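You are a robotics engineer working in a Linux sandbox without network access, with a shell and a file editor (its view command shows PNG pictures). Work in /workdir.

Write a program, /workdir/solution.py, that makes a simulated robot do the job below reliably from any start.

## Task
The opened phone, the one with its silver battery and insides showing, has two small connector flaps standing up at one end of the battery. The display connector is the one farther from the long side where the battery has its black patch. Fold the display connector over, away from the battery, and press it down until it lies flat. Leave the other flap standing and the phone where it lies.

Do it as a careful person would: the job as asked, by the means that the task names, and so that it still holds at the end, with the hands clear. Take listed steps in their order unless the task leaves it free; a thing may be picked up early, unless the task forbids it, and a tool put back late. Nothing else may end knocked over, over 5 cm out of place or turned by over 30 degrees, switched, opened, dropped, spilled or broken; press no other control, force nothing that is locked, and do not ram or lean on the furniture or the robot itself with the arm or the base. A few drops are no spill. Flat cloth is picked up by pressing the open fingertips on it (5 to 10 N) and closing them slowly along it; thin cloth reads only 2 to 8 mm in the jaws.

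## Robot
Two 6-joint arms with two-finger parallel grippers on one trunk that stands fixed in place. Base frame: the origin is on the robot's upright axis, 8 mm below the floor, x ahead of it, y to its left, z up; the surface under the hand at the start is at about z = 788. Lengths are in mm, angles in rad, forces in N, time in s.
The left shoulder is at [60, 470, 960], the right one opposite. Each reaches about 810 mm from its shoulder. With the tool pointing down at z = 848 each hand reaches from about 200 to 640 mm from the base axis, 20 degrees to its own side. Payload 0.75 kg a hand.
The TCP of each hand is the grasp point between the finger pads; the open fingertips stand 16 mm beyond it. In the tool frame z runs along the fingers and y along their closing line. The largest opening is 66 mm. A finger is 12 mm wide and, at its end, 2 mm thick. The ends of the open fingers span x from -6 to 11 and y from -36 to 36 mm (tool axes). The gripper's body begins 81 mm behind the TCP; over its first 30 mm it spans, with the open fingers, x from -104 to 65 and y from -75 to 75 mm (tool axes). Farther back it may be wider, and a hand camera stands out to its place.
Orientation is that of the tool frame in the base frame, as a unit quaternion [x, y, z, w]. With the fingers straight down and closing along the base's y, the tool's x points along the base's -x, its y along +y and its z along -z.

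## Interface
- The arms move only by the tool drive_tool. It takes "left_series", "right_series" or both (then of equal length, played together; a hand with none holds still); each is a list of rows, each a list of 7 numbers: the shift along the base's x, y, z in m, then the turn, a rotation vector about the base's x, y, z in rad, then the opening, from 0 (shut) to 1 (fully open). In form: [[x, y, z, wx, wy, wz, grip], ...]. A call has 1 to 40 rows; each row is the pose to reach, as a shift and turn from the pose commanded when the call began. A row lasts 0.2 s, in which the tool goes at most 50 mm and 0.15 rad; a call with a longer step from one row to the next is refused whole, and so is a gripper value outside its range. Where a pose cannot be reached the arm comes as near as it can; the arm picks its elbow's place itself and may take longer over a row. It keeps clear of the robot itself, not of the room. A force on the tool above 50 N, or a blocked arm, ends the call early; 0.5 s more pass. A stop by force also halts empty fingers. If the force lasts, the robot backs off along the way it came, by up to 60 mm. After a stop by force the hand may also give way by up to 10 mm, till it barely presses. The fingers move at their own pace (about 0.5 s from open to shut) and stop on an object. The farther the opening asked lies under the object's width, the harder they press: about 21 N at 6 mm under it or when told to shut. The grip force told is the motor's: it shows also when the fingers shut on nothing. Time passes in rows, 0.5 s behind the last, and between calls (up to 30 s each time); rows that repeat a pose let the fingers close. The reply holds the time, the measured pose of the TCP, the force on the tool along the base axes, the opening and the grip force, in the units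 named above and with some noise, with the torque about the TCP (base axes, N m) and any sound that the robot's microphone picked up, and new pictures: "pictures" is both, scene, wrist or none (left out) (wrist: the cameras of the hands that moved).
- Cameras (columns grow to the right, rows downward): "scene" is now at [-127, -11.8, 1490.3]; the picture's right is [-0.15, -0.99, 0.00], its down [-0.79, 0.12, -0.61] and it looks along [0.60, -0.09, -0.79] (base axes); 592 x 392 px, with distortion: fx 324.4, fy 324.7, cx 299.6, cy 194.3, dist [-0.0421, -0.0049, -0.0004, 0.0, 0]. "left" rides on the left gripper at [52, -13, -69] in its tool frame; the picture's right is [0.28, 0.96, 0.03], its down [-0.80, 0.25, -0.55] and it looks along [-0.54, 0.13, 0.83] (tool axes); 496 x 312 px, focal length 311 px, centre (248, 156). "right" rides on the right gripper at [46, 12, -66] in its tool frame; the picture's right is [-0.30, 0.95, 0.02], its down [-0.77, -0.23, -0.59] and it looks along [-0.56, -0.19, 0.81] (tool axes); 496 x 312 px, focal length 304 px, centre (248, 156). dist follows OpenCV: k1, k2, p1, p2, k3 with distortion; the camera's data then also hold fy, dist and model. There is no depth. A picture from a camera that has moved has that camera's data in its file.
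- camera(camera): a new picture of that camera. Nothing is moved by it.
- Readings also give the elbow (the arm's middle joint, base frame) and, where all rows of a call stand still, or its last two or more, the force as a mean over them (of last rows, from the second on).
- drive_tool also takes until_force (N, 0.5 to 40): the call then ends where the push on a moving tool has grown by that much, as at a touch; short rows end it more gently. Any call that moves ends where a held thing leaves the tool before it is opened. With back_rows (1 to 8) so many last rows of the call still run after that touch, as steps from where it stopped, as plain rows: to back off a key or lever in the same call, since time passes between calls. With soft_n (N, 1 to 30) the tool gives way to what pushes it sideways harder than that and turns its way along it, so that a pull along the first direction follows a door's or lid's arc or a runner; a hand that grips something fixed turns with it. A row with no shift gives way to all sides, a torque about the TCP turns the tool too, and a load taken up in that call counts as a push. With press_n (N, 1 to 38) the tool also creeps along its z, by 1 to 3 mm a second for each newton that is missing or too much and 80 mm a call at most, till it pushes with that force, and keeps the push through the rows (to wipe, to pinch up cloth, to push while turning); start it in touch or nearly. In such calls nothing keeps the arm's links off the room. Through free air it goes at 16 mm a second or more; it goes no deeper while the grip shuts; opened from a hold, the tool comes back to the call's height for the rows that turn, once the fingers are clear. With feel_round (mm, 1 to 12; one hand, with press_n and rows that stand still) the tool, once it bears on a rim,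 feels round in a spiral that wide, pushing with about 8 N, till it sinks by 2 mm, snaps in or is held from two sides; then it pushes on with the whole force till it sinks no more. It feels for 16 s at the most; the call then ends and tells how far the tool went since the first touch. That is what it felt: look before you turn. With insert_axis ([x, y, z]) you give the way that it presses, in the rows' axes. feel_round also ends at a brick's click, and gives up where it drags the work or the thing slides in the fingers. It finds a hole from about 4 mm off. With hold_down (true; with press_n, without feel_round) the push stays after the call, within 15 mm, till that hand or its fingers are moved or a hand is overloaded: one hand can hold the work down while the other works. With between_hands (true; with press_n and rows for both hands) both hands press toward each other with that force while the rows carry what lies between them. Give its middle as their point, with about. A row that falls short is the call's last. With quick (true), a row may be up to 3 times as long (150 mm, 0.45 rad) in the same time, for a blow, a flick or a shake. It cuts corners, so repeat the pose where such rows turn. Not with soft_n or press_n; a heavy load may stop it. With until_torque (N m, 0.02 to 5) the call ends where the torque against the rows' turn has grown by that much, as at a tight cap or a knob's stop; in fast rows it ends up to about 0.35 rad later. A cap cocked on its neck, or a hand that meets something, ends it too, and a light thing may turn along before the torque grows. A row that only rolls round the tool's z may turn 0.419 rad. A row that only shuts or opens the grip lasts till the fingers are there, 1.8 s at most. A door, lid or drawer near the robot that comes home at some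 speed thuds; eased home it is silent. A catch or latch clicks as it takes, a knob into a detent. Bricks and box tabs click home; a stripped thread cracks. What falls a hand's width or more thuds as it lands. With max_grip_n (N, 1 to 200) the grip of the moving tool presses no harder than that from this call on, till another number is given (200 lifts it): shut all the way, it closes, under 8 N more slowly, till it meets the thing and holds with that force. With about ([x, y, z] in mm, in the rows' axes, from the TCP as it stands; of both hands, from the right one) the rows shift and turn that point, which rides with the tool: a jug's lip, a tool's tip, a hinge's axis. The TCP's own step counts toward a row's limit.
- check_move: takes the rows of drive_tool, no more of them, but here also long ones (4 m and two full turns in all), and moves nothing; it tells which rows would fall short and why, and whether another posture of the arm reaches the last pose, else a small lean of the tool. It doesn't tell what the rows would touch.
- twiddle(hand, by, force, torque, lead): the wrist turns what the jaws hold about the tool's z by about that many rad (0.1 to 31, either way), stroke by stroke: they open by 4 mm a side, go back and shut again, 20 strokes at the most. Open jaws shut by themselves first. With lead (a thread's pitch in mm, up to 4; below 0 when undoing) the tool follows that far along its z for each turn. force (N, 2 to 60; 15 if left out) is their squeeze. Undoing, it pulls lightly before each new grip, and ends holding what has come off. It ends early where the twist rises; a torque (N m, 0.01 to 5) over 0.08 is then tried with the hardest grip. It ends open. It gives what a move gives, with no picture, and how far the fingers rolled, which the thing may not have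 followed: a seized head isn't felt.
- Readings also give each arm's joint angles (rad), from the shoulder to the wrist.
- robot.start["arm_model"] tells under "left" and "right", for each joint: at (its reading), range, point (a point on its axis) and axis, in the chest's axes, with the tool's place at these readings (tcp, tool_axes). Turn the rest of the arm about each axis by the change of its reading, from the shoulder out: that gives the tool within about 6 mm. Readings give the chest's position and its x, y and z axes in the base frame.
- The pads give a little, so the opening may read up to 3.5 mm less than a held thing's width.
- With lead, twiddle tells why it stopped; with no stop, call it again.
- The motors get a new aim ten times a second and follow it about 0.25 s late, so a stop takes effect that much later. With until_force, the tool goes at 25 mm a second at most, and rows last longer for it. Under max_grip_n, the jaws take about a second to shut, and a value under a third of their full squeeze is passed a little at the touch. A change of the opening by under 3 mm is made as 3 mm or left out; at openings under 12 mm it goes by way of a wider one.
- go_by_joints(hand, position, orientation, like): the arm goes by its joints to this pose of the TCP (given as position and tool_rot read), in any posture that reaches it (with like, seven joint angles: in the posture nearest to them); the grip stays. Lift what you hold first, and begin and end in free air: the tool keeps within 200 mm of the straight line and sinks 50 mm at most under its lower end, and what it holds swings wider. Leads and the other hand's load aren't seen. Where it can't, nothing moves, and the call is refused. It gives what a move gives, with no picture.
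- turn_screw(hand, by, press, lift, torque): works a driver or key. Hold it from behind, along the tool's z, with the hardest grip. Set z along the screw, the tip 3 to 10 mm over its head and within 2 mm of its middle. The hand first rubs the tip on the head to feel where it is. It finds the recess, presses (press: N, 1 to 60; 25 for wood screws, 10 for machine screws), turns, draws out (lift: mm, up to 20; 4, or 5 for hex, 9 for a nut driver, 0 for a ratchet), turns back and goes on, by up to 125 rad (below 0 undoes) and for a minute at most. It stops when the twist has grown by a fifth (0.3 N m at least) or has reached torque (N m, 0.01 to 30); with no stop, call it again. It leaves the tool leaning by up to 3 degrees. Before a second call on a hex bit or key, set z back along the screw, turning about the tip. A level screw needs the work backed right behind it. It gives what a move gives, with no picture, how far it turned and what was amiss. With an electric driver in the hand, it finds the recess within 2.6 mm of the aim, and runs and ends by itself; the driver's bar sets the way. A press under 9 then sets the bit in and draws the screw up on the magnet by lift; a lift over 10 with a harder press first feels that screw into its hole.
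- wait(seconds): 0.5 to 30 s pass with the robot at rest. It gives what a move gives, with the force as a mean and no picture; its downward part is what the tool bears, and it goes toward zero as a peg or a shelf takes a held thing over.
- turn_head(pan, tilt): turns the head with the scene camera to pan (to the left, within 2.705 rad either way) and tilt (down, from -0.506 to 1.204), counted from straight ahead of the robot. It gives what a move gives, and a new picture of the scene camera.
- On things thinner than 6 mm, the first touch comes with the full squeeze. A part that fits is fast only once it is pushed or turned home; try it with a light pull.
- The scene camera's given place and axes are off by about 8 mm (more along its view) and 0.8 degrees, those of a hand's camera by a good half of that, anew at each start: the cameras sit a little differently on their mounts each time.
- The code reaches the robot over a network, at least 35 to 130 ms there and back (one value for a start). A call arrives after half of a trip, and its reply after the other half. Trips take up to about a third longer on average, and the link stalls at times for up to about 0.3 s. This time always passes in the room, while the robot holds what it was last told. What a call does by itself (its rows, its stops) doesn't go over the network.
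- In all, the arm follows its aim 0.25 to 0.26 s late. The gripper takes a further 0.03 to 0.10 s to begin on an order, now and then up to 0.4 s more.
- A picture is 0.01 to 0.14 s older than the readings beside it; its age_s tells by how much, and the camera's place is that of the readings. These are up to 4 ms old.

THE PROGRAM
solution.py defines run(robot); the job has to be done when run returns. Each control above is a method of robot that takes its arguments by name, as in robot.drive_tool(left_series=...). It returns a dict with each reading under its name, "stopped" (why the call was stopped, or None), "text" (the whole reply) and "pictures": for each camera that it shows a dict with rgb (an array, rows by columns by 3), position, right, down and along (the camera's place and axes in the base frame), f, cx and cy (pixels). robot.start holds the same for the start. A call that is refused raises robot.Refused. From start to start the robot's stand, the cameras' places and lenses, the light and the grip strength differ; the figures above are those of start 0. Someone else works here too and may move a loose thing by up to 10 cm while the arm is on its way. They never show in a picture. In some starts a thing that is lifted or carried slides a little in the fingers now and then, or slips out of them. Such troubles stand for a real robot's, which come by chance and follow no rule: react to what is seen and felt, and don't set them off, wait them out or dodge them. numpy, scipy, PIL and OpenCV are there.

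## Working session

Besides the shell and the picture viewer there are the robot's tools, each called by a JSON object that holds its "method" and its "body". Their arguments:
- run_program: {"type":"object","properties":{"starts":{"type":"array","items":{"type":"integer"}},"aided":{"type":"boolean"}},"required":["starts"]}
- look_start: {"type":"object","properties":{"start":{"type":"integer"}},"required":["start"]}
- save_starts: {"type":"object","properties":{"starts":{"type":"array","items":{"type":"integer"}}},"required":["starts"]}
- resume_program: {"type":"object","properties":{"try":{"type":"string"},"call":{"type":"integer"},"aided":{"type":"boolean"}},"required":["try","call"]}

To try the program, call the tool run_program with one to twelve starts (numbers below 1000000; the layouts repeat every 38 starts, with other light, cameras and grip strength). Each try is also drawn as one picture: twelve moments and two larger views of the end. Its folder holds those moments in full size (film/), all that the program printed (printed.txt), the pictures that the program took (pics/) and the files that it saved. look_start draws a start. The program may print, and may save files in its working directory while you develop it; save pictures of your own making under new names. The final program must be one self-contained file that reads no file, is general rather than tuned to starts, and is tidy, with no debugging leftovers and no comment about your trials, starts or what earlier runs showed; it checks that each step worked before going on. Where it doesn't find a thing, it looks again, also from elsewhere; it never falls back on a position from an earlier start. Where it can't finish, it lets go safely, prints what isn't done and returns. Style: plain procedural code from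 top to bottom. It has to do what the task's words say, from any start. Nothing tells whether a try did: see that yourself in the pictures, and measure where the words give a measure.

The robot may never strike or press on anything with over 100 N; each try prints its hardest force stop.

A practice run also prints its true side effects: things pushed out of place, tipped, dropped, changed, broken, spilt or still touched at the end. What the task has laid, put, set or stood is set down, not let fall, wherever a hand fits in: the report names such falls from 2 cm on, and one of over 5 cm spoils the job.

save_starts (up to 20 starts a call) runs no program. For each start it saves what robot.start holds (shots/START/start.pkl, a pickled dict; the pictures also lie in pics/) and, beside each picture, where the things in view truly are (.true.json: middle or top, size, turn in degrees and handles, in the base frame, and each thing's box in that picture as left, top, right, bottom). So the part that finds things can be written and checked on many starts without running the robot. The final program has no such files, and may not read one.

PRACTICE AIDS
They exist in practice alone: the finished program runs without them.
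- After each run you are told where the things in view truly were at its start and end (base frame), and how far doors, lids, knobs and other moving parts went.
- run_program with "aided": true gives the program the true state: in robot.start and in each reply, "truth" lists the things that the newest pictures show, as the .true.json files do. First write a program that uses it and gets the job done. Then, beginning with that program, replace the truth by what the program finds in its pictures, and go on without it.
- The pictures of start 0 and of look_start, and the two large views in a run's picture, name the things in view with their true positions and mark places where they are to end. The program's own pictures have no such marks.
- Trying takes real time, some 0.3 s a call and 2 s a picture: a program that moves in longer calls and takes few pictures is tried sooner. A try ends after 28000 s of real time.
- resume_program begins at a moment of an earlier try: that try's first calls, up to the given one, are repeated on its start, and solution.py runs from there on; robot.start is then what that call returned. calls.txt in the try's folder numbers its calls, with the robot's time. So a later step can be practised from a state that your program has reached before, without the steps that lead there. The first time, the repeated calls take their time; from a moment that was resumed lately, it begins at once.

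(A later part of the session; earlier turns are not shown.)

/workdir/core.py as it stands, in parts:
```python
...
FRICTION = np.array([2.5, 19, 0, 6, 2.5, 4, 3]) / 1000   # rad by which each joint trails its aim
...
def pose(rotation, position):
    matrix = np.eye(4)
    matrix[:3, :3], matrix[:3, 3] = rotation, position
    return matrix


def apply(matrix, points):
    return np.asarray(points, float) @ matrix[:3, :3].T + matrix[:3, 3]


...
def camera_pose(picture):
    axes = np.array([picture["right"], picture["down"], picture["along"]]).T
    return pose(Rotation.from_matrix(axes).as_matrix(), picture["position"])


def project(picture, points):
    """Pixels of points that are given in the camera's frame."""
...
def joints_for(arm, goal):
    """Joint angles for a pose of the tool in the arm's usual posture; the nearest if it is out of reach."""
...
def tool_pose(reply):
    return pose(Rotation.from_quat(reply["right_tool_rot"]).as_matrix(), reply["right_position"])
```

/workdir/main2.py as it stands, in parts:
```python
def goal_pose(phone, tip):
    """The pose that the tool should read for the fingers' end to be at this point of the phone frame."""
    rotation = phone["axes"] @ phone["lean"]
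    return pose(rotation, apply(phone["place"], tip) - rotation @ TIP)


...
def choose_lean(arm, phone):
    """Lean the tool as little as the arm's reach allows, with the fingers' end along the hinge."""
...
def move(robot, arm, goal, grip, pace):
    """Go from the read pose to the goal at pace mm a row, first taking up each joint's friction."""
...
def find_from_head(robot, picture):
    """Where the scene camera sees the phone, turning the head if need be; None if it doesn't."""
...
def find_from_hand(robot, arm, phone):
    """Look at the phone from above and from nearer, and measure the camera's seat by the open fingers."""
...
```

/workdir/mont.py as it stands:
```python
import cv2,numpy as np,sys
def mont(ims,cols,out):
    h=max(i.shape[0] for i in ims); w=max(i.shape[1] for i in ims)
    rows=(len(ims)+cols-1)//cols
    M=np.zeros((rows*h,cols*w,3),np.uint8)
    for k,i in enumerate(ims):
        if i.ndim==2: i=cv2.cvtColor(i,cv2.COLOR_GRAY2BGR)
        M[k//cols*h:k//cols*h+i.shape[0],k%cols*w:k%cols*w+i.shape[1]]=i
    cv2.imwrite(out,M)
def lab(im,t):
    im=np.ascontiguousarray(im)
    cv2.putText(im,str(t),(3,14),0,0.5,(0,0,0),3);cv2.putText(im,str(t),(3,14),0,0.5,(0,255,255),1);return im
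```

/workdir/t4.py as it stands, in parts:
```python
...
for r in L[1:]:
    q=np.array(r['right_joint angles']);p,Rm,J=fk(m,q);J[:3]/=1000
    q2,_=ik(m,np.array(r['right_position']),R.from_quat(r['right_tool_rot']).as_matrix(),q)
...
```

```bash
cd /workdir && for s in 25 27 18; do echo == $s; head -50 runs/008_start$s/dev.txt; done; head -24 runs/008_start37/dev.txt
```

```text
== 25
search 0.79 [414. -28. 790.] 0
lean True [ 0. 22.]
mount 1.00 [ -3.23 -14.49  83.63]
search 0.63 [413. -24. 790.] -6
#1 [0.73] tip [-20.7 -66.4 134.9] surp [ 0.2 -7.4 11.1] ax [ 1.2 -1.9 -5. ] lag [  3 -18  12  -4  -3] Fz 5.8  
lean True [ 0. 22.]
mount 1.00 [ -3.24 -14.46  83.58]
#2 [0.65] tip [-12.5 -25.3  66.7] surp [ 2.8 -0.1 -2. ] ax [ 1.4 -2.2 -4.7] lag [  0 -18  28  -3  -9] Fz 1.3  
lean True [ 0. 22.]
#3 [0.59] tip [ -1.4 -17.4  33.7] surp [ 0.3 -0.2 -0.6] ax [ 1.5 -1.7 -4.6] lag [  1 -21  34   3 -10] Fz 3.6  
#4 [0.58] tip [-0.5 -9.6 15.9] surp [ 0.2  0.1 -0.4] ax [ 1.4 -1.7 -4.6] lag [ -2 -20  37  10 -20] Fz 2.2  
#5 [0.55] tip [ 1.1 -7.6  6.7] surp [ 0.1 -0.4 -0.2] ax [ 1.3 -1.8 -4.5] lag [ -3 -18  31   9 -14] Fz 2.9  
#6 [0.55] tip [-0.2 -2.3  6. ] surp [0.1 0.2 0.1] ax [ 1.4 -1.8 -4.7] lag [ -6 -21  38  11 -19] Fz 2.4  
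#7 [0.57] tip [-0.1  7.2  5.4] surp [ 0.4 -0.4 -0.1] ax [ 1.1 -2.1 -4.6] lag [ -3 -18  29   3 -14] Fz 3.4  
#8 [0.57] tip [-0.   7.   5.2] surp [ 0. -0. -0.] ax [ 1.1 -2.1 -4.6] lag [ -2 -19  25   0 -12] Fz 4.2  
#9 [0.56] tip [-0.4  7.2  3.4] surp [ 0.   0.2 -0. ] ax [ 0.9 -2.3 -4.7] lag [ -2 -19  24   6 -18] Fz 5.7  
heard 10 click
#10 [0.55] tip [-1.2  6.8  2.3] surp [ 0.3  0.1 -0. ] ax [ 0.8 -2.3 -4.7] lag [  0 -20  24   8 -18] Fz 5.5  click
#13 [0.62] tip [-10.2   0.7  39.6] surp [-0.5 -0.   0.3] ax [ 1.4 -2.  -4.6] lag [-3 27 14  0 -8] Fz -5.3  
The display connector is seen at about 98 degrees; click heard: True.
Backing off: the display connector does not lie flat.
search 0.78 [414. -28. 790.] 0
lean True [ 0. 22.]
mount 1.00 [ -3.23 -14.5   83.71]
search 0.61 [413. -21. 790.] -6
#17 [0.72] tip [-19.9 -63.8 135.5] surp [-0.2 -4.3 10.5] ax [ 1.2 -1.8 -4.9] lag [  4 -11   8  -2  -9] Fz 6.3  
lean True [ 0. 22.]
mount 1.00 [ -3.26 -14.5   83.77]
#18 [0.65] tip [-11.4 -27.9  68.6] surp [ 2.9 -0.1 -1.5] ax [ 1.4 -2.1 -4.6] lag [ -4 -16  26  -1  -9] Fz 2.2  
lean True [ 0. 22.]
#19 [0.59] tip [ -3.6 -15.   33.6] surp [ 0.5  0.1 -1. ] ax [ 1.4 -1.6 -4.7] lag [  0 -17  27  -7  -6] Fz 3.8  
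#20 [0.57] tip [ -0.6 -12.3  17.4] surp [-0.1 -0.2 -0.1] ax [ 1.3 -1.6 -4.6] lag [  4 -23  36  -2 -11] Fz 3.4  
#21 [0.54] tip [ 0.4 -7.2  4.7] surp [ 0.5  0.1 -0.2] ax [ 1.2 -1.9 -4.6] lag [ -1 -22  44   8 -24] Fz 5.7  
Backing off: the fingers did not keep to their way.
search 0.78 [414. -28. 790.] 0
lean True [ 0. 22.]
mount 1.00 [ -3.28 -14.48  83.73]
search 0.58 [413. -24. 790.] -6
#26 [0.72] tip [-18.1 -67.6 138.5] surp [-0.1 -7.7 10.5] ax [ 0.9 -1.6 -5. ] lag [  2 -16   6   0   0] Fz 5.9  
lean True [ 0. 22.]
mount 1.00 [ -3.27 -14.48  83.7 ]
#27 [0.66] tip [-10.2 -24.7  69.6] surp [ 3.   0.3 -1.4] ax [ 1.3 -2.2 -4.7] lag [ -4 -18  19   2  -5] Fz 3.3  
lean True [ 0. 22.]
#28 [0.61] tip [ -3.8 -18.6  29.6] surp [ 0.4 -0.1 -1. ] ax [ 1.4 -1.7 -4.5] lag [  1 -18  31  -2 -10] Fz 4.1  
#29 [0.57] tip [  0.1 -10.7  17.1] surp [ 0.2  0.  -0.1] ax [ 1.3 -1.6 -4.7] lag [  2 -18  31  -2 -10] Fz 3.6  
#30 [0.54] tip [-0.5 -6.2  6.3] surp [ 0.4 -0.1 -0.2] ax [ 1.1 -1.9 -4.6] lag [ -2 -17  28  -1  -8] Fz 4.0  
#31 [0.55] tip [-0.7 -1.8  6.4] surp [ 0.1 -0.1  0.3] ax [ 1.2 -1.9 -4.6] lag [ -4 -20  36  13 -17] Fz 4.0  
#32 [0.56] tip [0.9 6.2 4.5] surp [ 0.4 -0.1 -0.5] ax [ 1.  -1.9 -4.7] lag [ -2 -19  35   2 -20] Fz 2.2  
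#35 [0.62] tip [-9.9  0.5 40.4] surp [-0.3  0.3  0.5] ax [ 1.3 -2.  -4.6] lag [-4 24 18  3 -9] Fz -4.5  
The display connector is seen at about 98 degrees; click heard: True.
== 27
search 0.84 [466.  44. 790.] 6
lean True [ 0. 38.]
mount 1.00 [ 7.34 -3.86 90.43]
search 0.72 [458.  36. 803.] 0
#1 [0.74] tip [-17.1 -52.7 114.2] surp [-3.7 -3.9  6.4] ax [0.5 0.8 1.1] lag [  0 -18  31  -3  -4] Fz 0.0  
lean True [ 0. 30.]
mount 0.98 [ 7.32 -3.85 90.4 ]
#2 [0.66] tip [-14.4 -24.5  68.1] surp [ 1.9  0.3 -0.6] ax [0.6 0.6 1. ] lag [ -3 -25  51   8 -23] Fz 1.8  
lean True [ 0. 30.]
#3 [0.6] tip [ -2.7 -16.5  32.4] surp [ 0.3 -0.3 -0.6] ax [0.7 1.1 0.9] lag [  1 -27  60  13 -29] Fz 3.5  
#4 [0.57] tip [ -0.3 -12.   16.2] surp [ 0.2 -0.  -0.3] ax [0.7 1.1 1. ] lag [ -4 -28  62   9 -26] Fz 3.7  
#5 [0.53] tip [-0.3 -6.3  7.4] surp [ 0.4 -0.2 -0. ] ax [0.7 0.9 1. ] lag [ -2 -28  61   7 -26] Fz 3.9  
#6 [0.51] tip [ 1.5 -0.3  5.2] surp [0.7 0.2 0. ] ax [0.7 1.1 1.1] lag [ -3 -22  52  10 -27] Fz 3.3  
#7 [0.49] tip [-0.2  6.2  5.8] surp [ 0.2 -0.  -0.1] ax [0.6 1.  1.1] lag [ -2 -23  50   5 -24] Fz 2.4  
#8 [0.49] tip [-0.5  6.4  5.7] surp [-0.1  0.1 -0.1] ax [0.6 0.9 1.1] lag [ -1 -28  52   6 -28] Fz 3.4  
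#9 [0.49] tip [-0.8  6.2  4. ] surp [ 0.2 -0.2  0.1] ax [0.6 0.9 1.1] lag [  0 -29  52   8 -31] Fz 3.0  
#10 [0.49] tip [-0.8  6.3  3.4] surp [-0.1  0.3 -0.2] ax [0.6 1.  1. ] lag [  1 -35  56   8 -35] Fz 5.1  
#11 [0.49] tip [-0.8  6.3  3.3] surp [0. 0. 0.] ax [0.6 1.  1.1] lag [  1 -39  56  11 -35] Fz 6.0  
heard 12 click
#12 [0.49] tip [-0.8  6.4  2.5] surp [-0.1  0.1  0.2] ax [0.6 0.9 1.1] lag [  1 -43  58  14 -40] Fz 7.6  click
#15 [0.6] tip [-10.5   2.   40.1] surp [-0.1  0.2  0.3] ax [0.7 0.7 1.1] lag [-1 34 15  0 -8] Fz -4.0  
The display connector is seen at about 6 degrees; click heard: True.
Done: the display connector is folded over and pressed flat.
== 18
search 0.78 [486.  30. 790.] 0
lean True [ 0. 34.]
mount 1.00 [-8.92 -6.99 94.66]
search 0.70 [467.  28. 803.] 0
#1 [0.77] tip [ -8.9 -50.5 116.7] surp [-2.7  0.   7.2] ax [ 0.7 -1.   1.2] lag [  2 -16  22  -3  -9] Fz 1.9  
lean True [ 0. 30.]
mount 1.00 [-8.94 -7.   94.69]
#2 [0.7] tip [-17.3 -25.   67.6] surp [-0.3  0.6 -0.6] ax [ 0.9 -1.   1.2] lag [ -3 -18  32   8 -12] Fz 2.3  
lean True [ 0. 30.]
#3 [0.64] tip [ -3.4 -16.4  31.9] surp [ 0.  -0.  -0.7] ax [ 0.9 -0.6  1.3] lag [  2 -18  39  10 -13] Fz 3.1  
#4 [0.59] tip [  0.7 -11.3  17.6] surp [ 0.3 -0.1 -0.4] ax [ 0.8 -0.7  1.2] lag [ -3 -23  46   9 -21] Fz 2.7  
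#5 [0.55] tip [ 0.2 -7.4  6.1] surp [0.2 0.  0. ] ax [ 0.9 -0.6  1.3] lag [ -4 -23  48  12 -21] Fz 3.4  
#6 [0.54] tip [-0.6 -0.3  5.1] surp [-0.2  0.1 -0.2] ax [ 0.9 -0.8  1.2] lag [ -4 -21  47  13 -27] Fz 3.2  
#7 [0.54] tip [0.2 6.  5.8] surp [-0.  -0.   0.1] ax [ 0.7 -0.9  1.1] lag [ -5 -18  40  14 -20] Fz 1.9  
#8 [0.54] tip [0.2 6.3 4.9] surp [ 0.3 -0.1 -0.1] ax [ 0.7 -0.8  1.2] lag [ -4 -20  38  16 -23] Fz 4.5  
#9 [0.54] tip [-0.4  6.1  3.6] surp [-0.4  0.1 -0. ] ax [ 0.7 -0.8  1.3] lag [ -3 -22  36  10 -24] Fz 4.1  
#10 [0.54] tip [-0.4  6.1  3.5] surp [0.  0.1 0. ] ax [ 0.7 -0.8  1.2] lag [ -3 -24  32  10 -21] Fz 4.9  
heard 11 click
#11 [0.54] tip [-0.7  6.   2.8] surp [ 0.5 -0.2  0.1] ax [ 0.7 -0.9  1.2] lag [ -2 -31  39  13 -28] Fz 5.0  click
#14 [0.64] tip [-10.2   0.7  40.6] surp [-0.4  0.4  0.6] ax [ 0.8 -0.9  1.3] lag [ -3  28  24   4 -16] Fz -4.0  
The display connector is seen at about 8 degrees; click heard: True.
Done: the display connector is folded over and pressed flat.
search 0.82 [410. -51. 790.] -6
lean True [ 0. 22.]
mount 0.90 [ 0.85 -4.78 86.84]
search 0.67 [398. -54. 790.] -6
#1 [0.73] tip [-21.4 -45.5 125.2] surp [-7.3  2.1 -0. ] ax [ 0.2  0.1 -4.7] lag [  2 -17   6  -3  -5] Fz 6.9  
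lean True [ 0. 22.]
mount 1.00 [ 0.86 -4.76 86.79]
#2 [0.65] tip [-17.4 -25.8  66.7] surp [-0.8  0.9 -1. ] ax [ 0.4 -0.1 -4.7] lag [ -3 -19  30   0 -13] Fz 0.6  
lean True [ 0. 22.]
#3 [0.59] tip [ -3.2 -15.2  33.1] surp [-0.1  0.4 -0.6] ax [ 0.3  0.1 -4.9] lag [  4 -16  25  -3  -5] Fz 3.8  
#4 [0.56] tip [ -0.4 -11.8  15.4] surp [-0.4  0.4 -0.4] ax [ 0.2  0.1 -4.9] lag [ -3 -16  29  -2  -6] Fz 4.7  
#5 [0.52] tip [-0.4 -7.5  7. ] surp [-0.1  0.2  0.3] ax [ 0.1 -0.1 -5. ] lag [ -2 -21  40   1 -19] Fz 4.2  
#6 [0.5] tip [-0.4 -0.1  6. ] surp [ 0.  -0.1 -0.2] ax [ 0.1 -0.  -5. ] lag [ -3 -20  39   9 -23] Fz 2.2  
#7 [0.5] tip [0.1 5.7 4.7] surp [-0.2  0.2 -0.2] ax [ 0.2  0.  -5. ] lag [ -5 -19  38  12 -21] Fz 2.8  
#8 [0.5] tip [-0.5  5.9  4. ] surp [-0.1 -0.1  0.1] ax [ 0.1  0.  -5. ] lag [ -4 -20  37  11 -22] Fz 3.6  
#9 [0.5] tip [-0.8  5.7  3.1] surp [0.1 0.2 0.1] ax [ 0.1  0.  -5. ] lag [ -2 -23  37   5 -23] Fz 4.2  
#10 [0.49] tip [-0.9  6.1  2.9] surp [-0. -0. -0.] ax [ 0.   0.  -4.8] lag [ -2 -24  33   6 -19] Fz 6.7  
heard 11 click
#11 [0.49] tip [-0.9  6.2  2.3] surp [ 0.  -0.3 -0.2] ax [ 0.1  0.2 -5. ] lag [ -2 -24  28   7 -13] Fz 5.4  click
#14 [0.61] tip [-9.4  1.1 40.9] surp [ 0.3 -0.5  0.7] ax [ 0.1  0.1 -4.9] lag [-2 27  8 -5 -4] Fz -4.2  
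The display connector is seen at about 100 degrees; click heard: True.
Backing off: the display connector does not lie flat.
search 0.81 [410. -51. 790.] -6
lean True [ 0. 22.]
```

```bash
cd /workdir && cat > chk.py <<'E'
import sys,pickle,glob
from core import *
from mont import *
ims=[]
for D in sorted(glob.glob('runs/00[78]*')):
    L=pickle.load(open(D+'/log.pkl','rb'))
    ks=[k for k,r in enumerate(L) if 'view' in r and r['right_finger_gap']>50 and r['tip'][2]<80]
    kk=[ks[0]]+[k for k in ks if L[k]['tip'][2]<50][:1]
    for k in kk:
        r=L[k];p=r['pictures']['right'];c=project(p,apply(r['view'],[8,4,2]))
        ims.append(lab(cv2.resize(cv2.getRectSubPix(p['rgb'][...,::-1].copy(),(80,100),tuple(map(float,c))),None,fx=3.5,fy=3.5,interpolation=cv2.INTER_CUBIC),D[9:]+':%d'%k))
mont(ims,6,'v/a.png')
E
python chk.py
```

```text
(no output)
```

View /workdir/v/a.png

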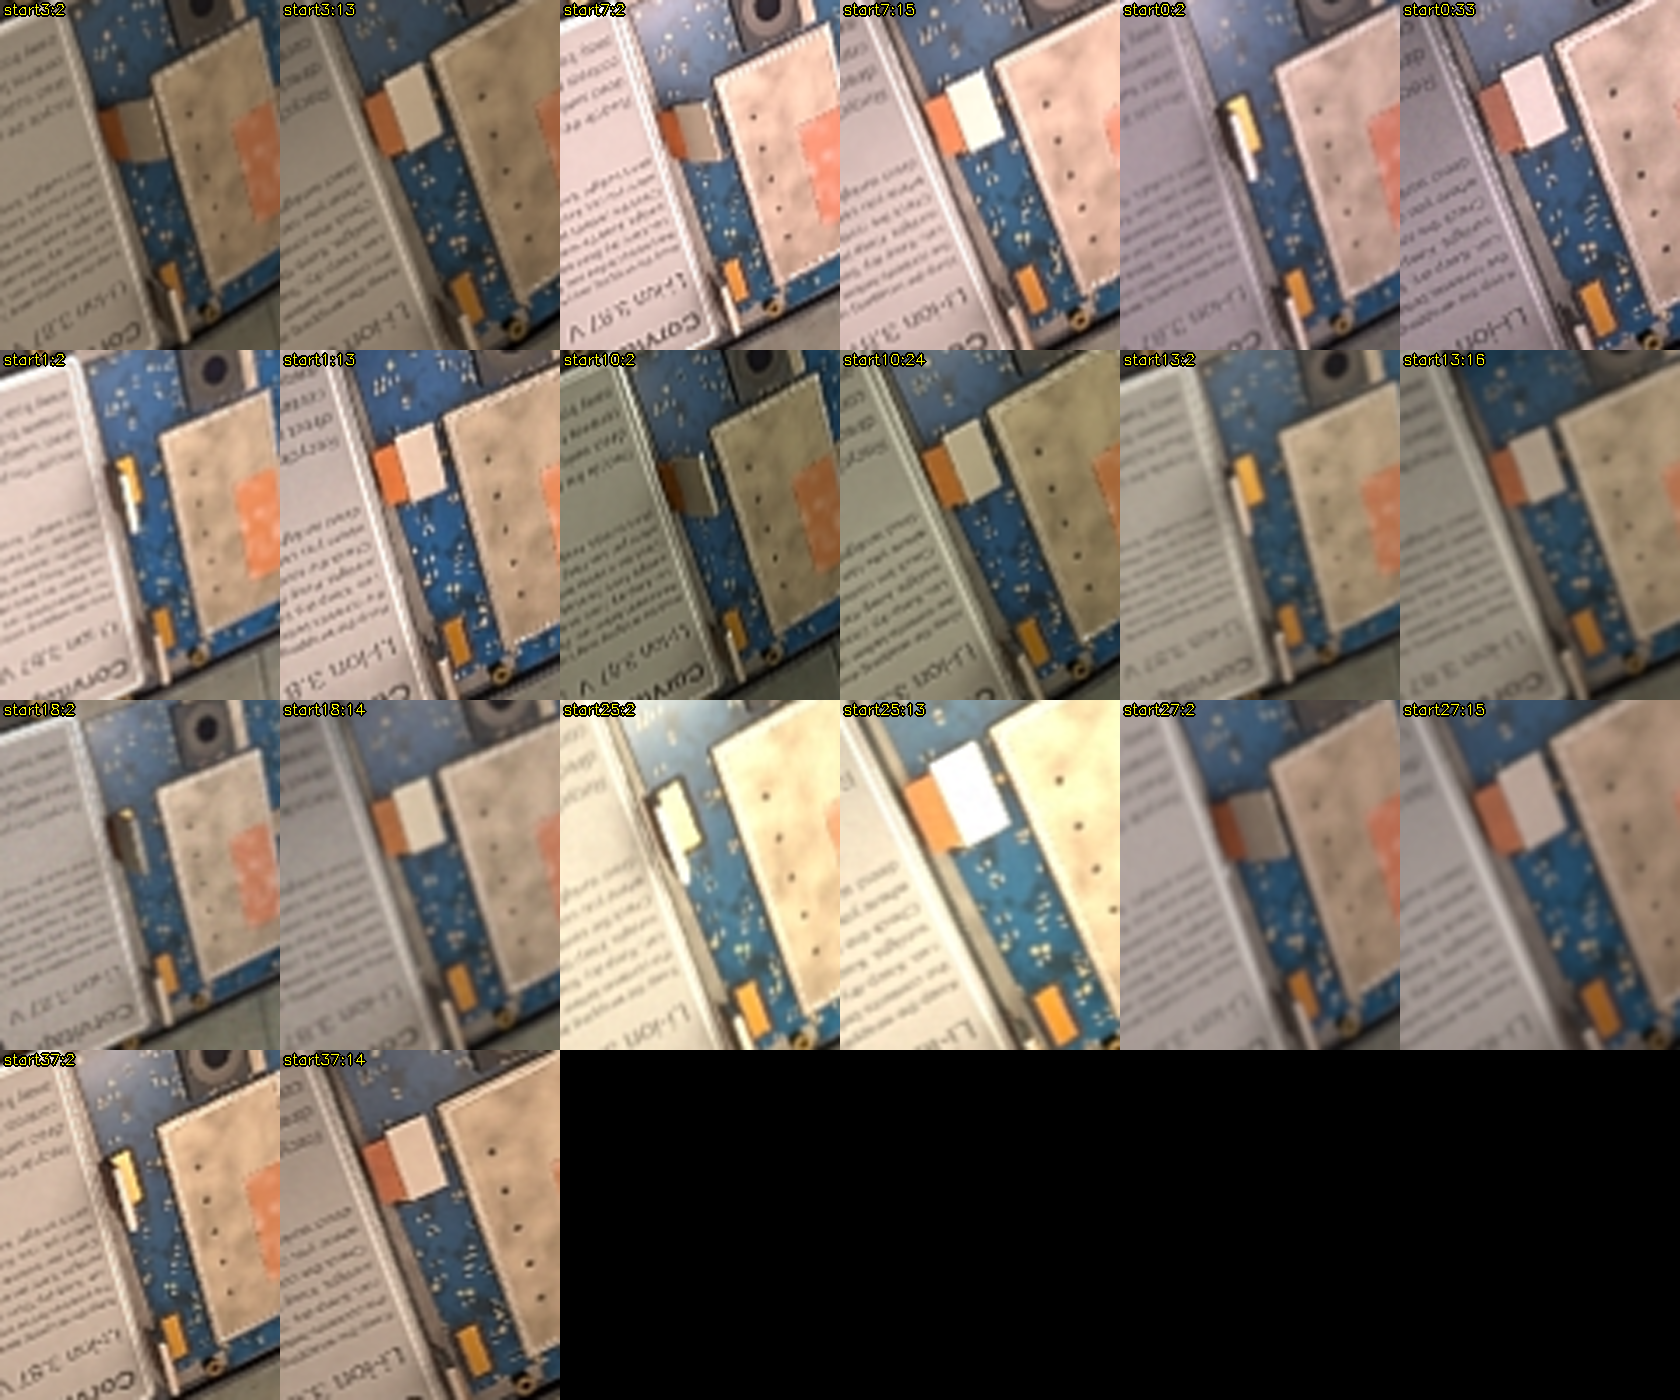

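```bash
cd /workdir && cat > lag.py <<'E'
import sys,pickle,glob
from core import *
import matplotlib; matplotlib.use('Agg')
import matplotlib.pyplot as plt
Ds=sorted(glob.glob(sys.argv[1]))
fig,ax=plt.subplots(len(Ds),6,figsize=(18,1.7*len(Ds)))
for i,D in enumerate(Ds):
    L=pickle.load(open(D+'/log.pkl','rb'))
    X=[];Y=[];Z=[]
    for k,r in enumerate(L):
        if 'lag' in r and r['tip'][2]<45 and r['tip'][2]>4.1:
            X.append(np.array(r['right_joint angles'])-L[k-1]['right_joint angles']);Y.append(r['lag']);Z.append(r['tip'][2])
    X=np.array(X)*1000;Y=np.array(Y)*1000
    for c,j in enumerate((0,1,3,4,5,6)):
        ax[i,c].scatter(X[:,j].clip(-60,60),Y[:,j],c=Z,vmin=0,vmax=45);ax[i,c].axvline(0);ax[i,c].set_title(D[9:]+' j%d'%j,fontsize=8);ax[i,c].grid()
plt.tight_layout();plt.savefig('v/a.png',dpi=80)
E
python lag.py 'runs/008*'
```

```text
Traceback (most recent call last):
  File "/workdir/lag.py", line 3, in <module>
    import matplotlib; matplotlib.use('Agg')
    ^^^^^^^^^^^^^^^^^
ModuleNotFoundError: No module named 'matplotlib'
```

View /workdir/v/a.png

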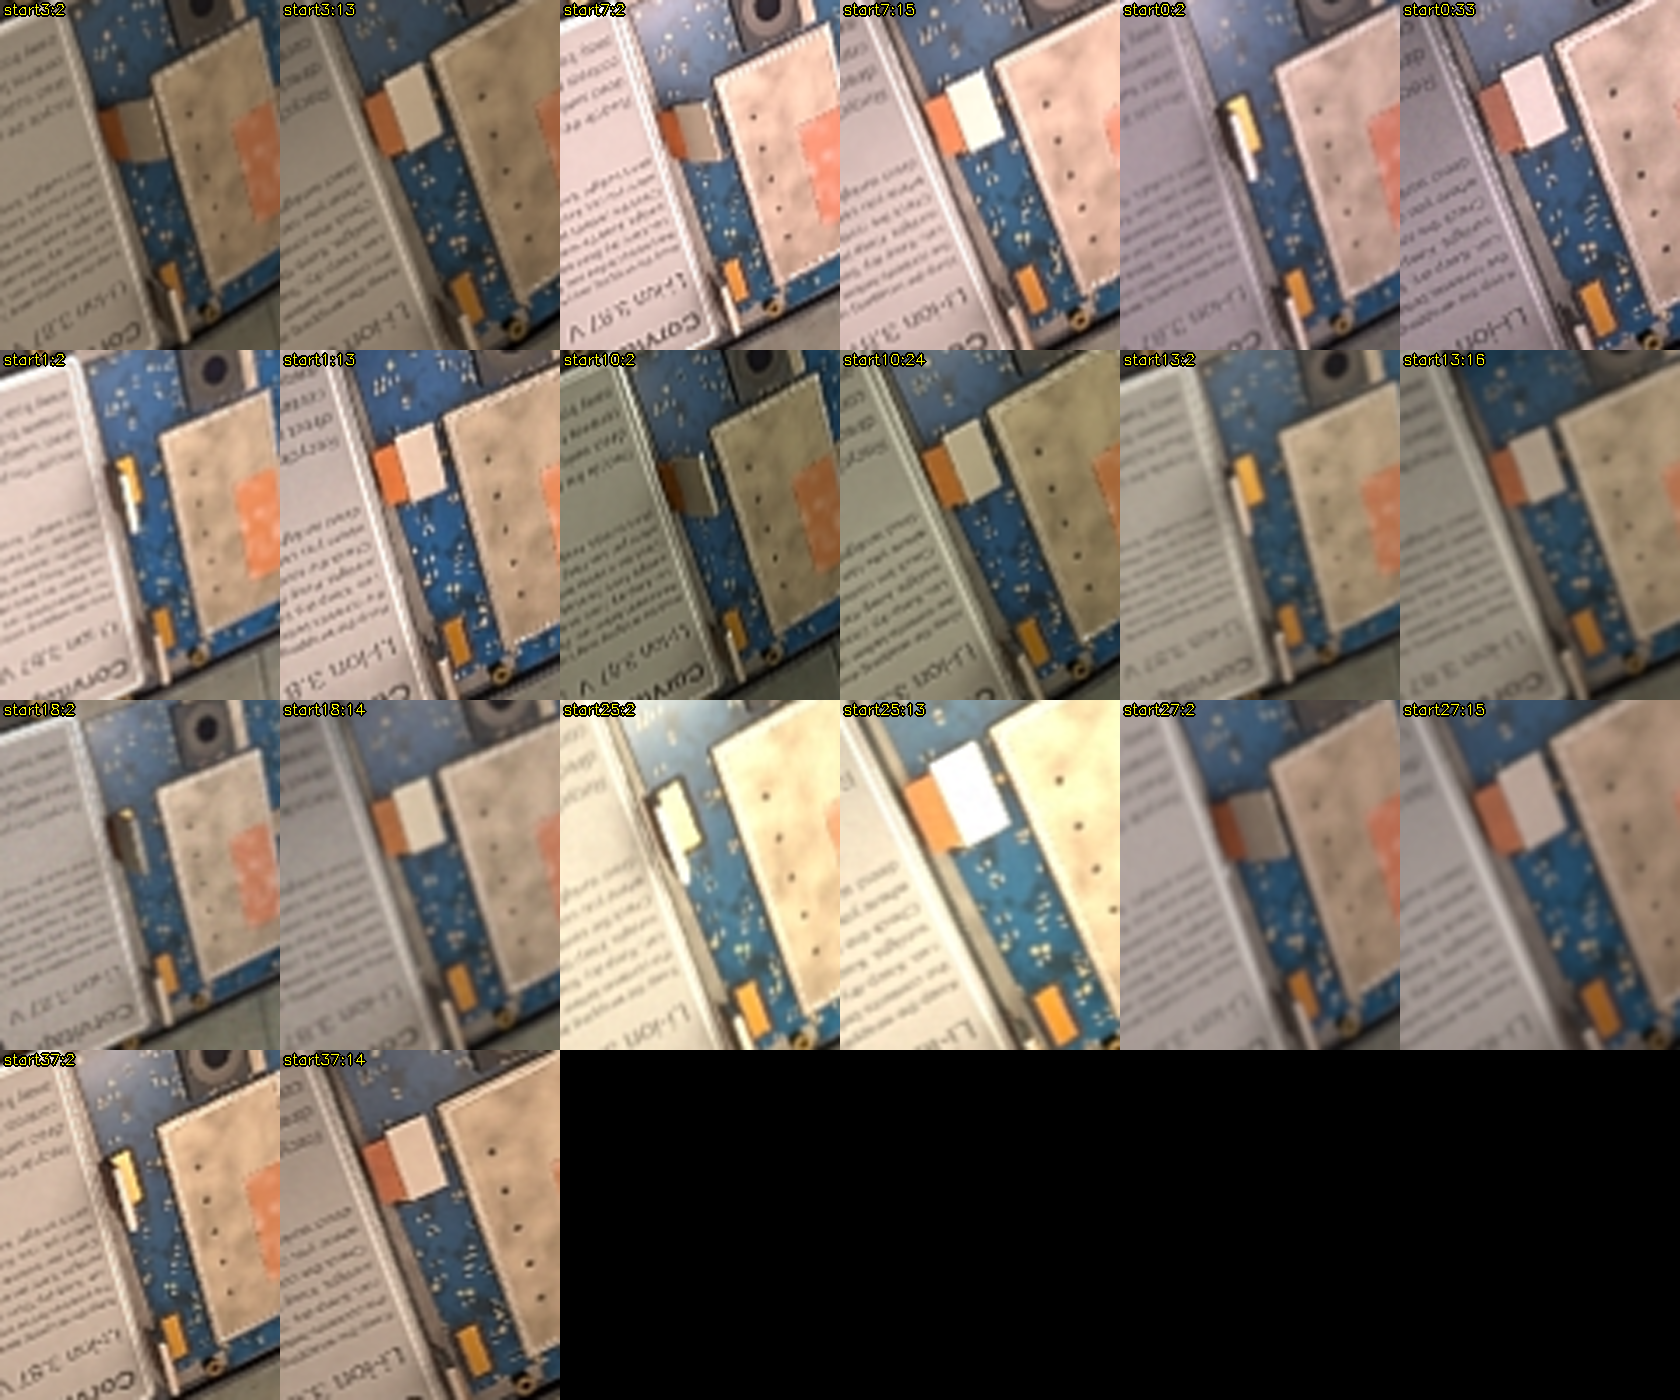

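```bash
cd /workdir && cat > lag.py <<'E'
import sys,pickle,glob
from core import *
np.set_printoptions(linewidth=200,suppress=True)
for D in sys.argv[1:]:
    L=pickle.load(open(D+'/log.pkl','rb'));print(D)
    for k,r in enumerate(L):
        if 'lag' in r and r['tip'][2]<45 and r['tip'][2]>3.9:
            d=(np.array(r['right_joint angles'])-L[k-1]['right_joint angles'])*1000
            print('%2d'%k,'%-18s'%r['tip'].round(1),' | '.join('%4d %4d'%(d[j],r['lag'][j]*1000) for j in (0,1,3,4,5,6)))
E
python lag.py runs/008_start0 runs/008_start10 runs/008_start25 runs/008_start37
```

```text
runs/008_start0
 3 [ -4.3 -15.6  29.4]   12   -3 |  153  -21 | -177   35 |  -73    8 |   67  -16 |   59   -5
 4 [ -0.1 -10.5  16. ]    2   -1 |   47  -18 |  -46   31 |   -5    3 |    0   -8 |    1   -2
 5 [-0.  -7.   8.2]      2   -1 |   19  -21 |   -8   32 |    5   -3 |  -16   -8 |    6    2
 6 [-0.9 -1.5  4.4]     10   -1 |   26  -28 |  -41   51 |  -11    0 |   14  -29 |    8   -3
13 [  0.3 -15.5  34.5]  -28    2 |   71  -19 |  -15   26 |   75   -4 | -114   -7 |  -86    6
14 [ -1.6 -11.   16.7]    7    0 |   38  -28 |  -14   44 |    9   -2 |  -18  -22 |    0    5
15 [-0.2 -7.8  5.2]      2   -1 |   35  -27 |  -29   45 |   -3    3 |   -1  -20 |    2    0
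22 [ -1.1 -17.7  32.4]   -9    0 |  100  -25 |  -69   43 |   -2    5 |  -28  -23 |  -14   -3
23 [ -3.7 -10.9  16.4]    9   -1 |   51  -26 |  -47   47 |    5    1 |   14  -23 |    2    0
24 [ 1.1 -5.9  6.8]      0   -2 |   33  -20 |  -27   35 |    0    1 |  -17  -10 |    0    0
25 [-1.1 -0.7  5.9]     12    0 |   11  -25 |  -23   45 |  -14    0 |    5  -26 |   21   -1
26 [-0.5  5.7  4.9]      6    1 |   28  -27 |  -49   49 |   -8   -5 |   21  -28 |   15    3
27 [-1.6  6.7  4. ]      0    0 |    7  -27 |  -11   44 |    7    3 |    9  -25 |    0    2
33 [-9.1 -0.4 41.4]      7   -2 |  -81   30 |  109   10 |   -9    1 |  -47   -6 |    4    0
runs/008_start10
 3 [ -4.6 -14.7  31.9]  -22    4 |   98  -24 |  -44   52 |  117   13 |  -53  -21 | -117  -14
 4 [  0.1 -11.5  16.9]    2   -3 |   46  -24 |  -45   51 |  -12   17 |   -1  -16 |   16  -19
 5 [ 1.6 -5.1  8.1]      8   -3 |   26  -21 |  -18   44 |    5   15 |  -28  -21 |   -7  -16
 6 [-1.7 -2.3  4. ]      5   -4 |   20  -23 |  -30   52 |  -12   21 |   26  -25 |   25  -23
13 [ -1.6 -15.5  34.7]  -30    1 |  105  -25 |  -77   52 |  112   10 |  -35  -20 | -102  -12
14 [ 1.6 -9.1 18.3]      9   -4 |   46  -20 |  -35   37 |   -5   18 |  -21  -15 |    4  -14
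15 [-0.4 -8.2  6.1]      5   -5 |   20  -24 |    0   46 |   -2   15 |  -16  -18 |   -7  -14
16 [-2.6 -0.8  4.6]     11   -4 |   21  -26 |  -34   57 |  -10   19 |   10  -31 |   28  -21
17 [-1.   6.1  5.3]      7   -2 |   25  -27 |  -58   57 |  -14   15 |   23  -28 |   27  -14
24 [-9.7  0.5 40.1]      1   -3 |  -76   27 |  108   25 |   23   12 |  -47  -15 |  -23   -9
runs/008_start25
 3 [ -1.4 -17.4  33.7]  -10    0 |   88  -20 |  -36   33 |   34    2 |  -54  -10 |  -48   -2
 4 [-0.5 -9.6 15.9]      6   -2 |   52  -20 |  -30   37 |   13    9 |  -18  -19 |   -9   -8
 5 [ 1.1 -7.6  6.7]      2   -3 |   28  -17 |  -22   31 |   -9    9 |    0  -13 |   11  -12
 6 [-0.2 -2.3  6. ]     11   -6 |   12  -21 |  -23   37 |  -12   11 |   11  -18 |   21  -12
 7 [-0.1  7.2  5.4]     12   -2 |   19  -17 |  -36   29 |  -10    2 |    5  -13 |   18   -3
 8 [-0.   7.   5.2]      0   -1 |    2  -18 |    0   24 |   -3    0 |    0  -12 |    3    0
13 [-10.2   0.7  39.6]   11   -2 |  -58   27 |   64   13 |  -19    0 |  -21   -7 |   26    0
19 [ -3.6 -15.   33.6]    0    0 |   99  -17 |  -47   26 |   26   -7 |  -53   -6 |  -29    8
20 [ -0.6 -12.3  17.4]   -2    4 |   40  -22 |  -14   35 |   21   -2 |  -21  -11 |  -21    2
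21 [ 0.4 -7.2  4.7]      6    0 |   34  -22 |  -18   43 |    0    7 |  -21  -23 |    2   -8
28 [ -3.8 -18.6  29.6]    0    1 |   90  -18 |  -18   31 |   20   -2 |  -65  -10 |  -32    8
29 [  0.1 -10.7  17.1]    0    1 |   46  -18 |  -39   30 |   20   -2 |   -8  -10 |  -25    9
30 [-0.5 -6.2  6.3]      6   -1 |   30  -16 |  -16   28 |    3   -1 |  -11   -8 |    4    4
31 [-0.7 -1.8  6.4]      7   -4 |    8  -20 |  -18   36 |  -12   12 |    5  -16 |   12  -10
32 [0.9 6.2 4.5]        14   -1 |   23  -18 |  -38   34 |  -24    2 |    6  -19 |   29   -5
35 [-9.9  0.5 40.4]      8   -3 |  -62   24 |   62   17 |   -5    3 |  -16   -8 |   15   -7
41 [ -4.3 -15.6  32.4]   -6    3 |   89  -19 |  -34   35 |   34    2 |  -64  -10 |  -44    3
42 [  0.8 -11.1  16.5]    0    2 |   50  -21 |  -33   42 |   12    8 |  -12  -21 |  -17   -3
43 [ 1.9 -7.2  7.2]      6    0 |   30  -20 |  -26   36 |  -17   -3 |    0  -18 |   22    6
44 [-0.8 -1.7  6.4]      7   -4 |   15  -21 |  -26   36 |    3    0 |   19  -15 |    2   -1
45 [2.  7.3 5.1]         8   -6 |   19  -17 |  -28   31 |   -3   13 |  -12  -12 |    9  -19
48 [-11.4   0.9  40.9]    7    0 |  -62   24 |   55   12 |   -6   -2 |    1   -1 |   21    2
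54 [ -4.1 -15.5  32.7]    2   -3 |   93  -18 |  -44   26 |   20    0 |  -47    0 |  -14    8
55 [ -0.  -12.   15.6]   -2    2 |   39  -23 |   -9   42 |   14    1 |  -40  -17 |  -27    2
56 [-0.7 -6.6  6.6]      6   -1 |   34  -21 |  -28   39 |    6    1 |    9  -22 |    0    0
57 [ 1.3 -0.6  6.1]      7   -4 |   15  -20 |  -32   38 |  -13   13 |    7  -20 |   14  -15
58 [0.7 6.4 4.3]        10   -4 |   21  -15 |  -32   31 |  -14    8 |   12  -16 |   26  -13
61 [-10.3   0.   39. ]    6   -5 |  -58   23 |   66   21 |    0    6 |  -23   -9 |   18   -7
runs/008_start37
 3 [ -3.2 -15.2  33.1]   -9    3 |  103  -16 |  -54   25 |   21   -3 |  -44   -4 |  -42    2
 4 [ -0.4 -11.8  15.4]    0   -2 |   43  -16 |   -8   28 |   12   -2 |  -33   -6 |  -12   -3
 5 [-0.4 -7.5  7. ]      7   -2 |   21  -21 |   -5   39 |    6    0 |  -25  -18 |    5   -8
 6 [-0.4 -0.1  6. ]     11   -3 |   21  -20 |  -36   38 |  -14    8 |   20  -22 |   21   -9
 7 [0.1 5.7 4.7]         7   -5 |   15  -18 |  -24   38 |   -6   12 |    7  -20 |   12  -13
 8 [-0.5  5.9  4. ]      0   -4 |    2  -20 |   -1   37 |    0   11 |    0  -22 |    0  -11
14 [-9.4  1.1 40.9]      6   -2 |  -50   26 |   52    8 |    9   -4 |  -10   -4 |    0    1
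20 [ -4.  -15.9  32. ]   -6    2 |  103  -17 |  -48   30 |   17    5 |  -40   -9 |  -37   -3
21 [ -0.5 -12.   16. ]    0    0 |   41  -17 |  -12   33 |   12    5 |  -29   -9 |  -12   -6
22 [-0.3 -6.9  7.4]      7   -4 |   26  -17 |  -16   31 |    2    7 |  -14   -5 |    1  -15
23 [-0.1 -0.   5.8]     13   -3 |   18  -15 |  -32   27 |  -21    5 |    7   -9 |   34   -7
24 [-0.5  6.1  5.6]      8   -2 |   10  -18 |  -17   32 |   -7    3 |    1  -16 |   15   -2
27 [-8.8  1.6 40.7]      7   -2 |  -52   26 |   43    8 |    0    0 |   -4   -6 |    8    3
33 [ -3.6 -15.6  32.7]   -4    2 |  101  -19 |  -47   32 |   15    0 |  -49   -8 |  -44   -2
34 [ 0.  -9.7 15.9]      2   -2 |   46  -15 |  -21   30 |   11    5 |  -28  -12 |    5   -7
35 [ 0.5 -8.1  7. ]      2   -5 |   23  -16 |  -10   31 |    0    8 |   -7   -7 |   -8   -4
36 [ 0.  -0.4  6.4]     14   -4 |   14  -17 |  -23   32 |  -16    7 |   -4  -10 |   24   -8
37 [-1.1  5.9  5.6]     10   -3 |   16  -19 |  -28   34 |  -10    5 |   18  -15 |   26   -3
40 [-9.8  1.  40.8]      3   -3 |  -58   23 |   56   15 |   14    1 |  -14  -14 |  -10    2
46 [ -3.2 -15.4  32.8]  -14    4 |  103  -15 |  -56   25 |   33   -1 |  -37   -3 |  -54    6
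47 [  0.2 -11.7  15.9]    0   -4 |   41  -15 |   -8   29 |   14    8 |  -33   -5 |  -17   -9
48 [ 1.  -7.9  6.8]      8   -4 |   22  -16 |  -12   30 |  -15    3 |  -19   -6 |   21   -7
49 [-1.4  0.2  6. ]     13   -2 |   16  -18 |  -23   35 |    0    4 |    5  -20 |   17   -2
50 [-0.2  6.   5.9]      7   -3 |   14  -19 |  -26   37 |   -6    8 |    7  -21 |    7   -5
53 [-8.5  2.  41. ]      8   -3 |  -56   26 |   46   10 |   -7    4 |   -5  -11 |   22   -9
59 [ -3.8 -15.5  32.2]   -6    3 |  106  -18 |  -55   30 |   12    3 |  -43   -9 |  -18    0
60 [  0.1 -11.7  16.1]    0    2 |   43  -18 |  -18   33 |    7    3 |  -25  -12 |  -10    0
61 [-0.5 -7.4  6.4]      7   -3 |   24  -19 |   -7   36 |    9    7 |  -19  -12 |  -11   -7
62 [ 0.3 -0.3  5.9]     11   -2 |   18  -16 |  -34   32 |  -23    4 |   12  -16 |   35   -8
63 [-1.   6.1  5.7]      9   -2 |   12  -18 |  -20   34 |    0    5 |    7  -15 |   12   -9
66 [-9.5  0.9 40.4]     10   -2 |  -59   28 |   56    5 |   -9    1 |  -16    0 |   12    0
```

```bash
cd /workdir && cat > exp1.py <<'E'

def run(robot):
    import pickle
    np.set_printoptions(suppress=True,linewidth=200)
    start = robot.start
    home = tool_pose(start)
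    mount = np.linalg.inv(camera_pose(start["pictures"]["right"])) @ home
    arm = {"model": start["arm_model"]["right"], "chest": pose(np.array(start["chest axes"]).T, start["chest position"]),
           "reply": start, "aim": home, "slack": 0 * FRICTION, "clicked": False,
           "given_mount": mount, "mount": mount, "open_pictures": [start["pictures"]["right"]]}
    place = find_from_head(robot, start["pictures"]["scene"])
    phone = {"place": place, "axes": place[:3, :3]}
    choose_lean(arm, phone); find_from_hand(robot, arm, phone)
    move(robot, arm, goal_pose(phone,(0,-25,35)), 0, 7)
    f=open('dev.txt','w')
    for d,n,rows in (((0,1,0),30,1),((0,-1,0),25,1),((0,3,0),8,3),((0,0,0),2,3),((0,0,-1),15,1)):
        for k in range(n):
            q0=np.array(arm['reply']['right_joint angles'])
            r=robot.drive_tool(right_series=[[*(np.array(d)/1000*(i+1)/rows).tolist(),0,0,0,0] for i in range(rows)])
            arm['aim']=pose(np.eye(3),d)@arm['aim'];arm['reply']=r
            lag=joints_for(arm,tool_pose(r))-joints_for(arm,arm["aim"])
            dq=(np.array(r['right_joint angles'])-q0)*1000
            print(d,'%-20s'%(tool_pose(r)[:3,3]-arm['aim'][:3,3]).round(1),' | '.join('%3.0f %3.0f'%(dq[j],lag[j]*1000) for j in (0,1,3,4,5,6)),file=f)
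    f.close()
E
cat core.py main2.py exp1.py > solution.py
```

```text
(no output)
```

{"method": "run_program", "body": {"starts": [0], "aided": true}}

```text
start 0: the program ran to its end; ended at 79 s after 83 calls; force stops 0; side effects: none; picture: runs/009_start0/film.png
truly, at the start (base frame, mm): display connector middle [467.0, 12.0, 802.0], turned to 96.0 degrees (shut 0.0, open 100.0); phone battery middle [471.0, -29.0, 796.0], turned -95.0 degrees; steel tweezers middle [499.0, -176.0, 795.0], turned 13.0 degrees; steel tweezers leg middle [500.0, -182.0, 795.0], turned to -0.0 degrees (shut 0.0, open 5.0); grey precision screwdriver middle [460.0, -220.0, 799.0], turned -174.0 degrees; opened phone middle [473.0, -9.0, 794.0], turned -95.0 degrees; phone power key middle [437.0, 13.0, 795.0], slid to -0.0 (shut 0.0, open 1.0); grey screwdriver swivel cap middle [513.0, -215.0, 800.0], turned to 0.0 degrees (shut 0.0, open 360.0); pink precision screwdriver middle [484.0, -241.0, 798.0], turned 176.0 degrees; phone volume key middle [439.0, 40.0, 795.0], slid to -0.0 (shut 0.0, open 1.0); silicone repair mat middle [549.0, -81.0, 790.0], turned -93.0 degrees; rubber band middle [533.0, -205.0, 792.0]; metal spudger middle [507.0, -234.0, 792.0], turned -175.0 degrees; main board middle [478.0, 40.0, 795.0], turned -93.0 degrees; cleaning toothbrush middle [474.0, -265.0, 800.0], turned -5.0 degrees; sim tray middle [568.0, -60.0, 793.0], turned -78.0 degrees
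truly, at the end (base frame, mm): display connector middle [467.0, 12.0, 802.0], turned to 96.0 degrees (shut 0.0, open 100.0); opened phone middle [473.0, -9.0, 794.0], turned -95.0 degrees; phone power key middle [437.0, 13.0, 795.0], slid to -0.0 (shut 0.0, open 1.0); main board middle [478.0, 40.0, 795.0], turned -93.0 degrees; phone battery middle [471.0, -29.0, 796.0], turned -95.0 degrees; pry card middle [459.0, 97.0, 791.0], turned -13.0 degrees; board cover middle [569.0, -2.0, 793.0], turned -94.0 degrees; phone back cover middle [570.0, -48.0, 792.0], turned -95.0 degrees; silicone repair mat middle [549.0, -81.0, 790.0], turned -93.0 degrees; wooden-handled pry stick middle [603.0, 102.0, 795.0], turned -6.0 degrees; flux pen middle [617.0, 102.0, 803.0], turned -5.0 degrees; phone middle frame middle [608.0, -84.0, 805.0], turned -95.0 degrees; screen protector pack middle [579.0, 148.0, 801.0], turned -92.0 degrees; steel tweezers middle [499.0, -176.0, 795.0], turned 13.0 degrees; patterned lanyard middle [354.0, 13.0, 675.0]; patterned lanyard middle [351.0, 18.0, 675.0]
truly, parts that move: display connector turns from 0 (shut) to 100 (open) degrees: 96 at the start, 96 to 96 on the way, 96 at the end; steel tweezers leg turns from 0 (shut) to 5 (open) degrees: -0 at the start, -0 to -0 on the way, -0 at the end; phone power key slides from 0 (shut) to 1 (open) mm: -0 at the start, -0 to -0 on the way, -0 at the end; grey screwdriver swivel cap turns from 0 (shut) to 360 (open) degrees: 0 at the start, 0 to 0 on the way, 0 at the end; phone volume key slides from 0 (shut) to 1 (open) mm: -0 at the start, -0 to -0 on the way, -0 at the end; battery connector turns from 0 (shut) to 100 (open) degrees: 96 at the start, 96 to 96 on the way, 96 at the end
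```

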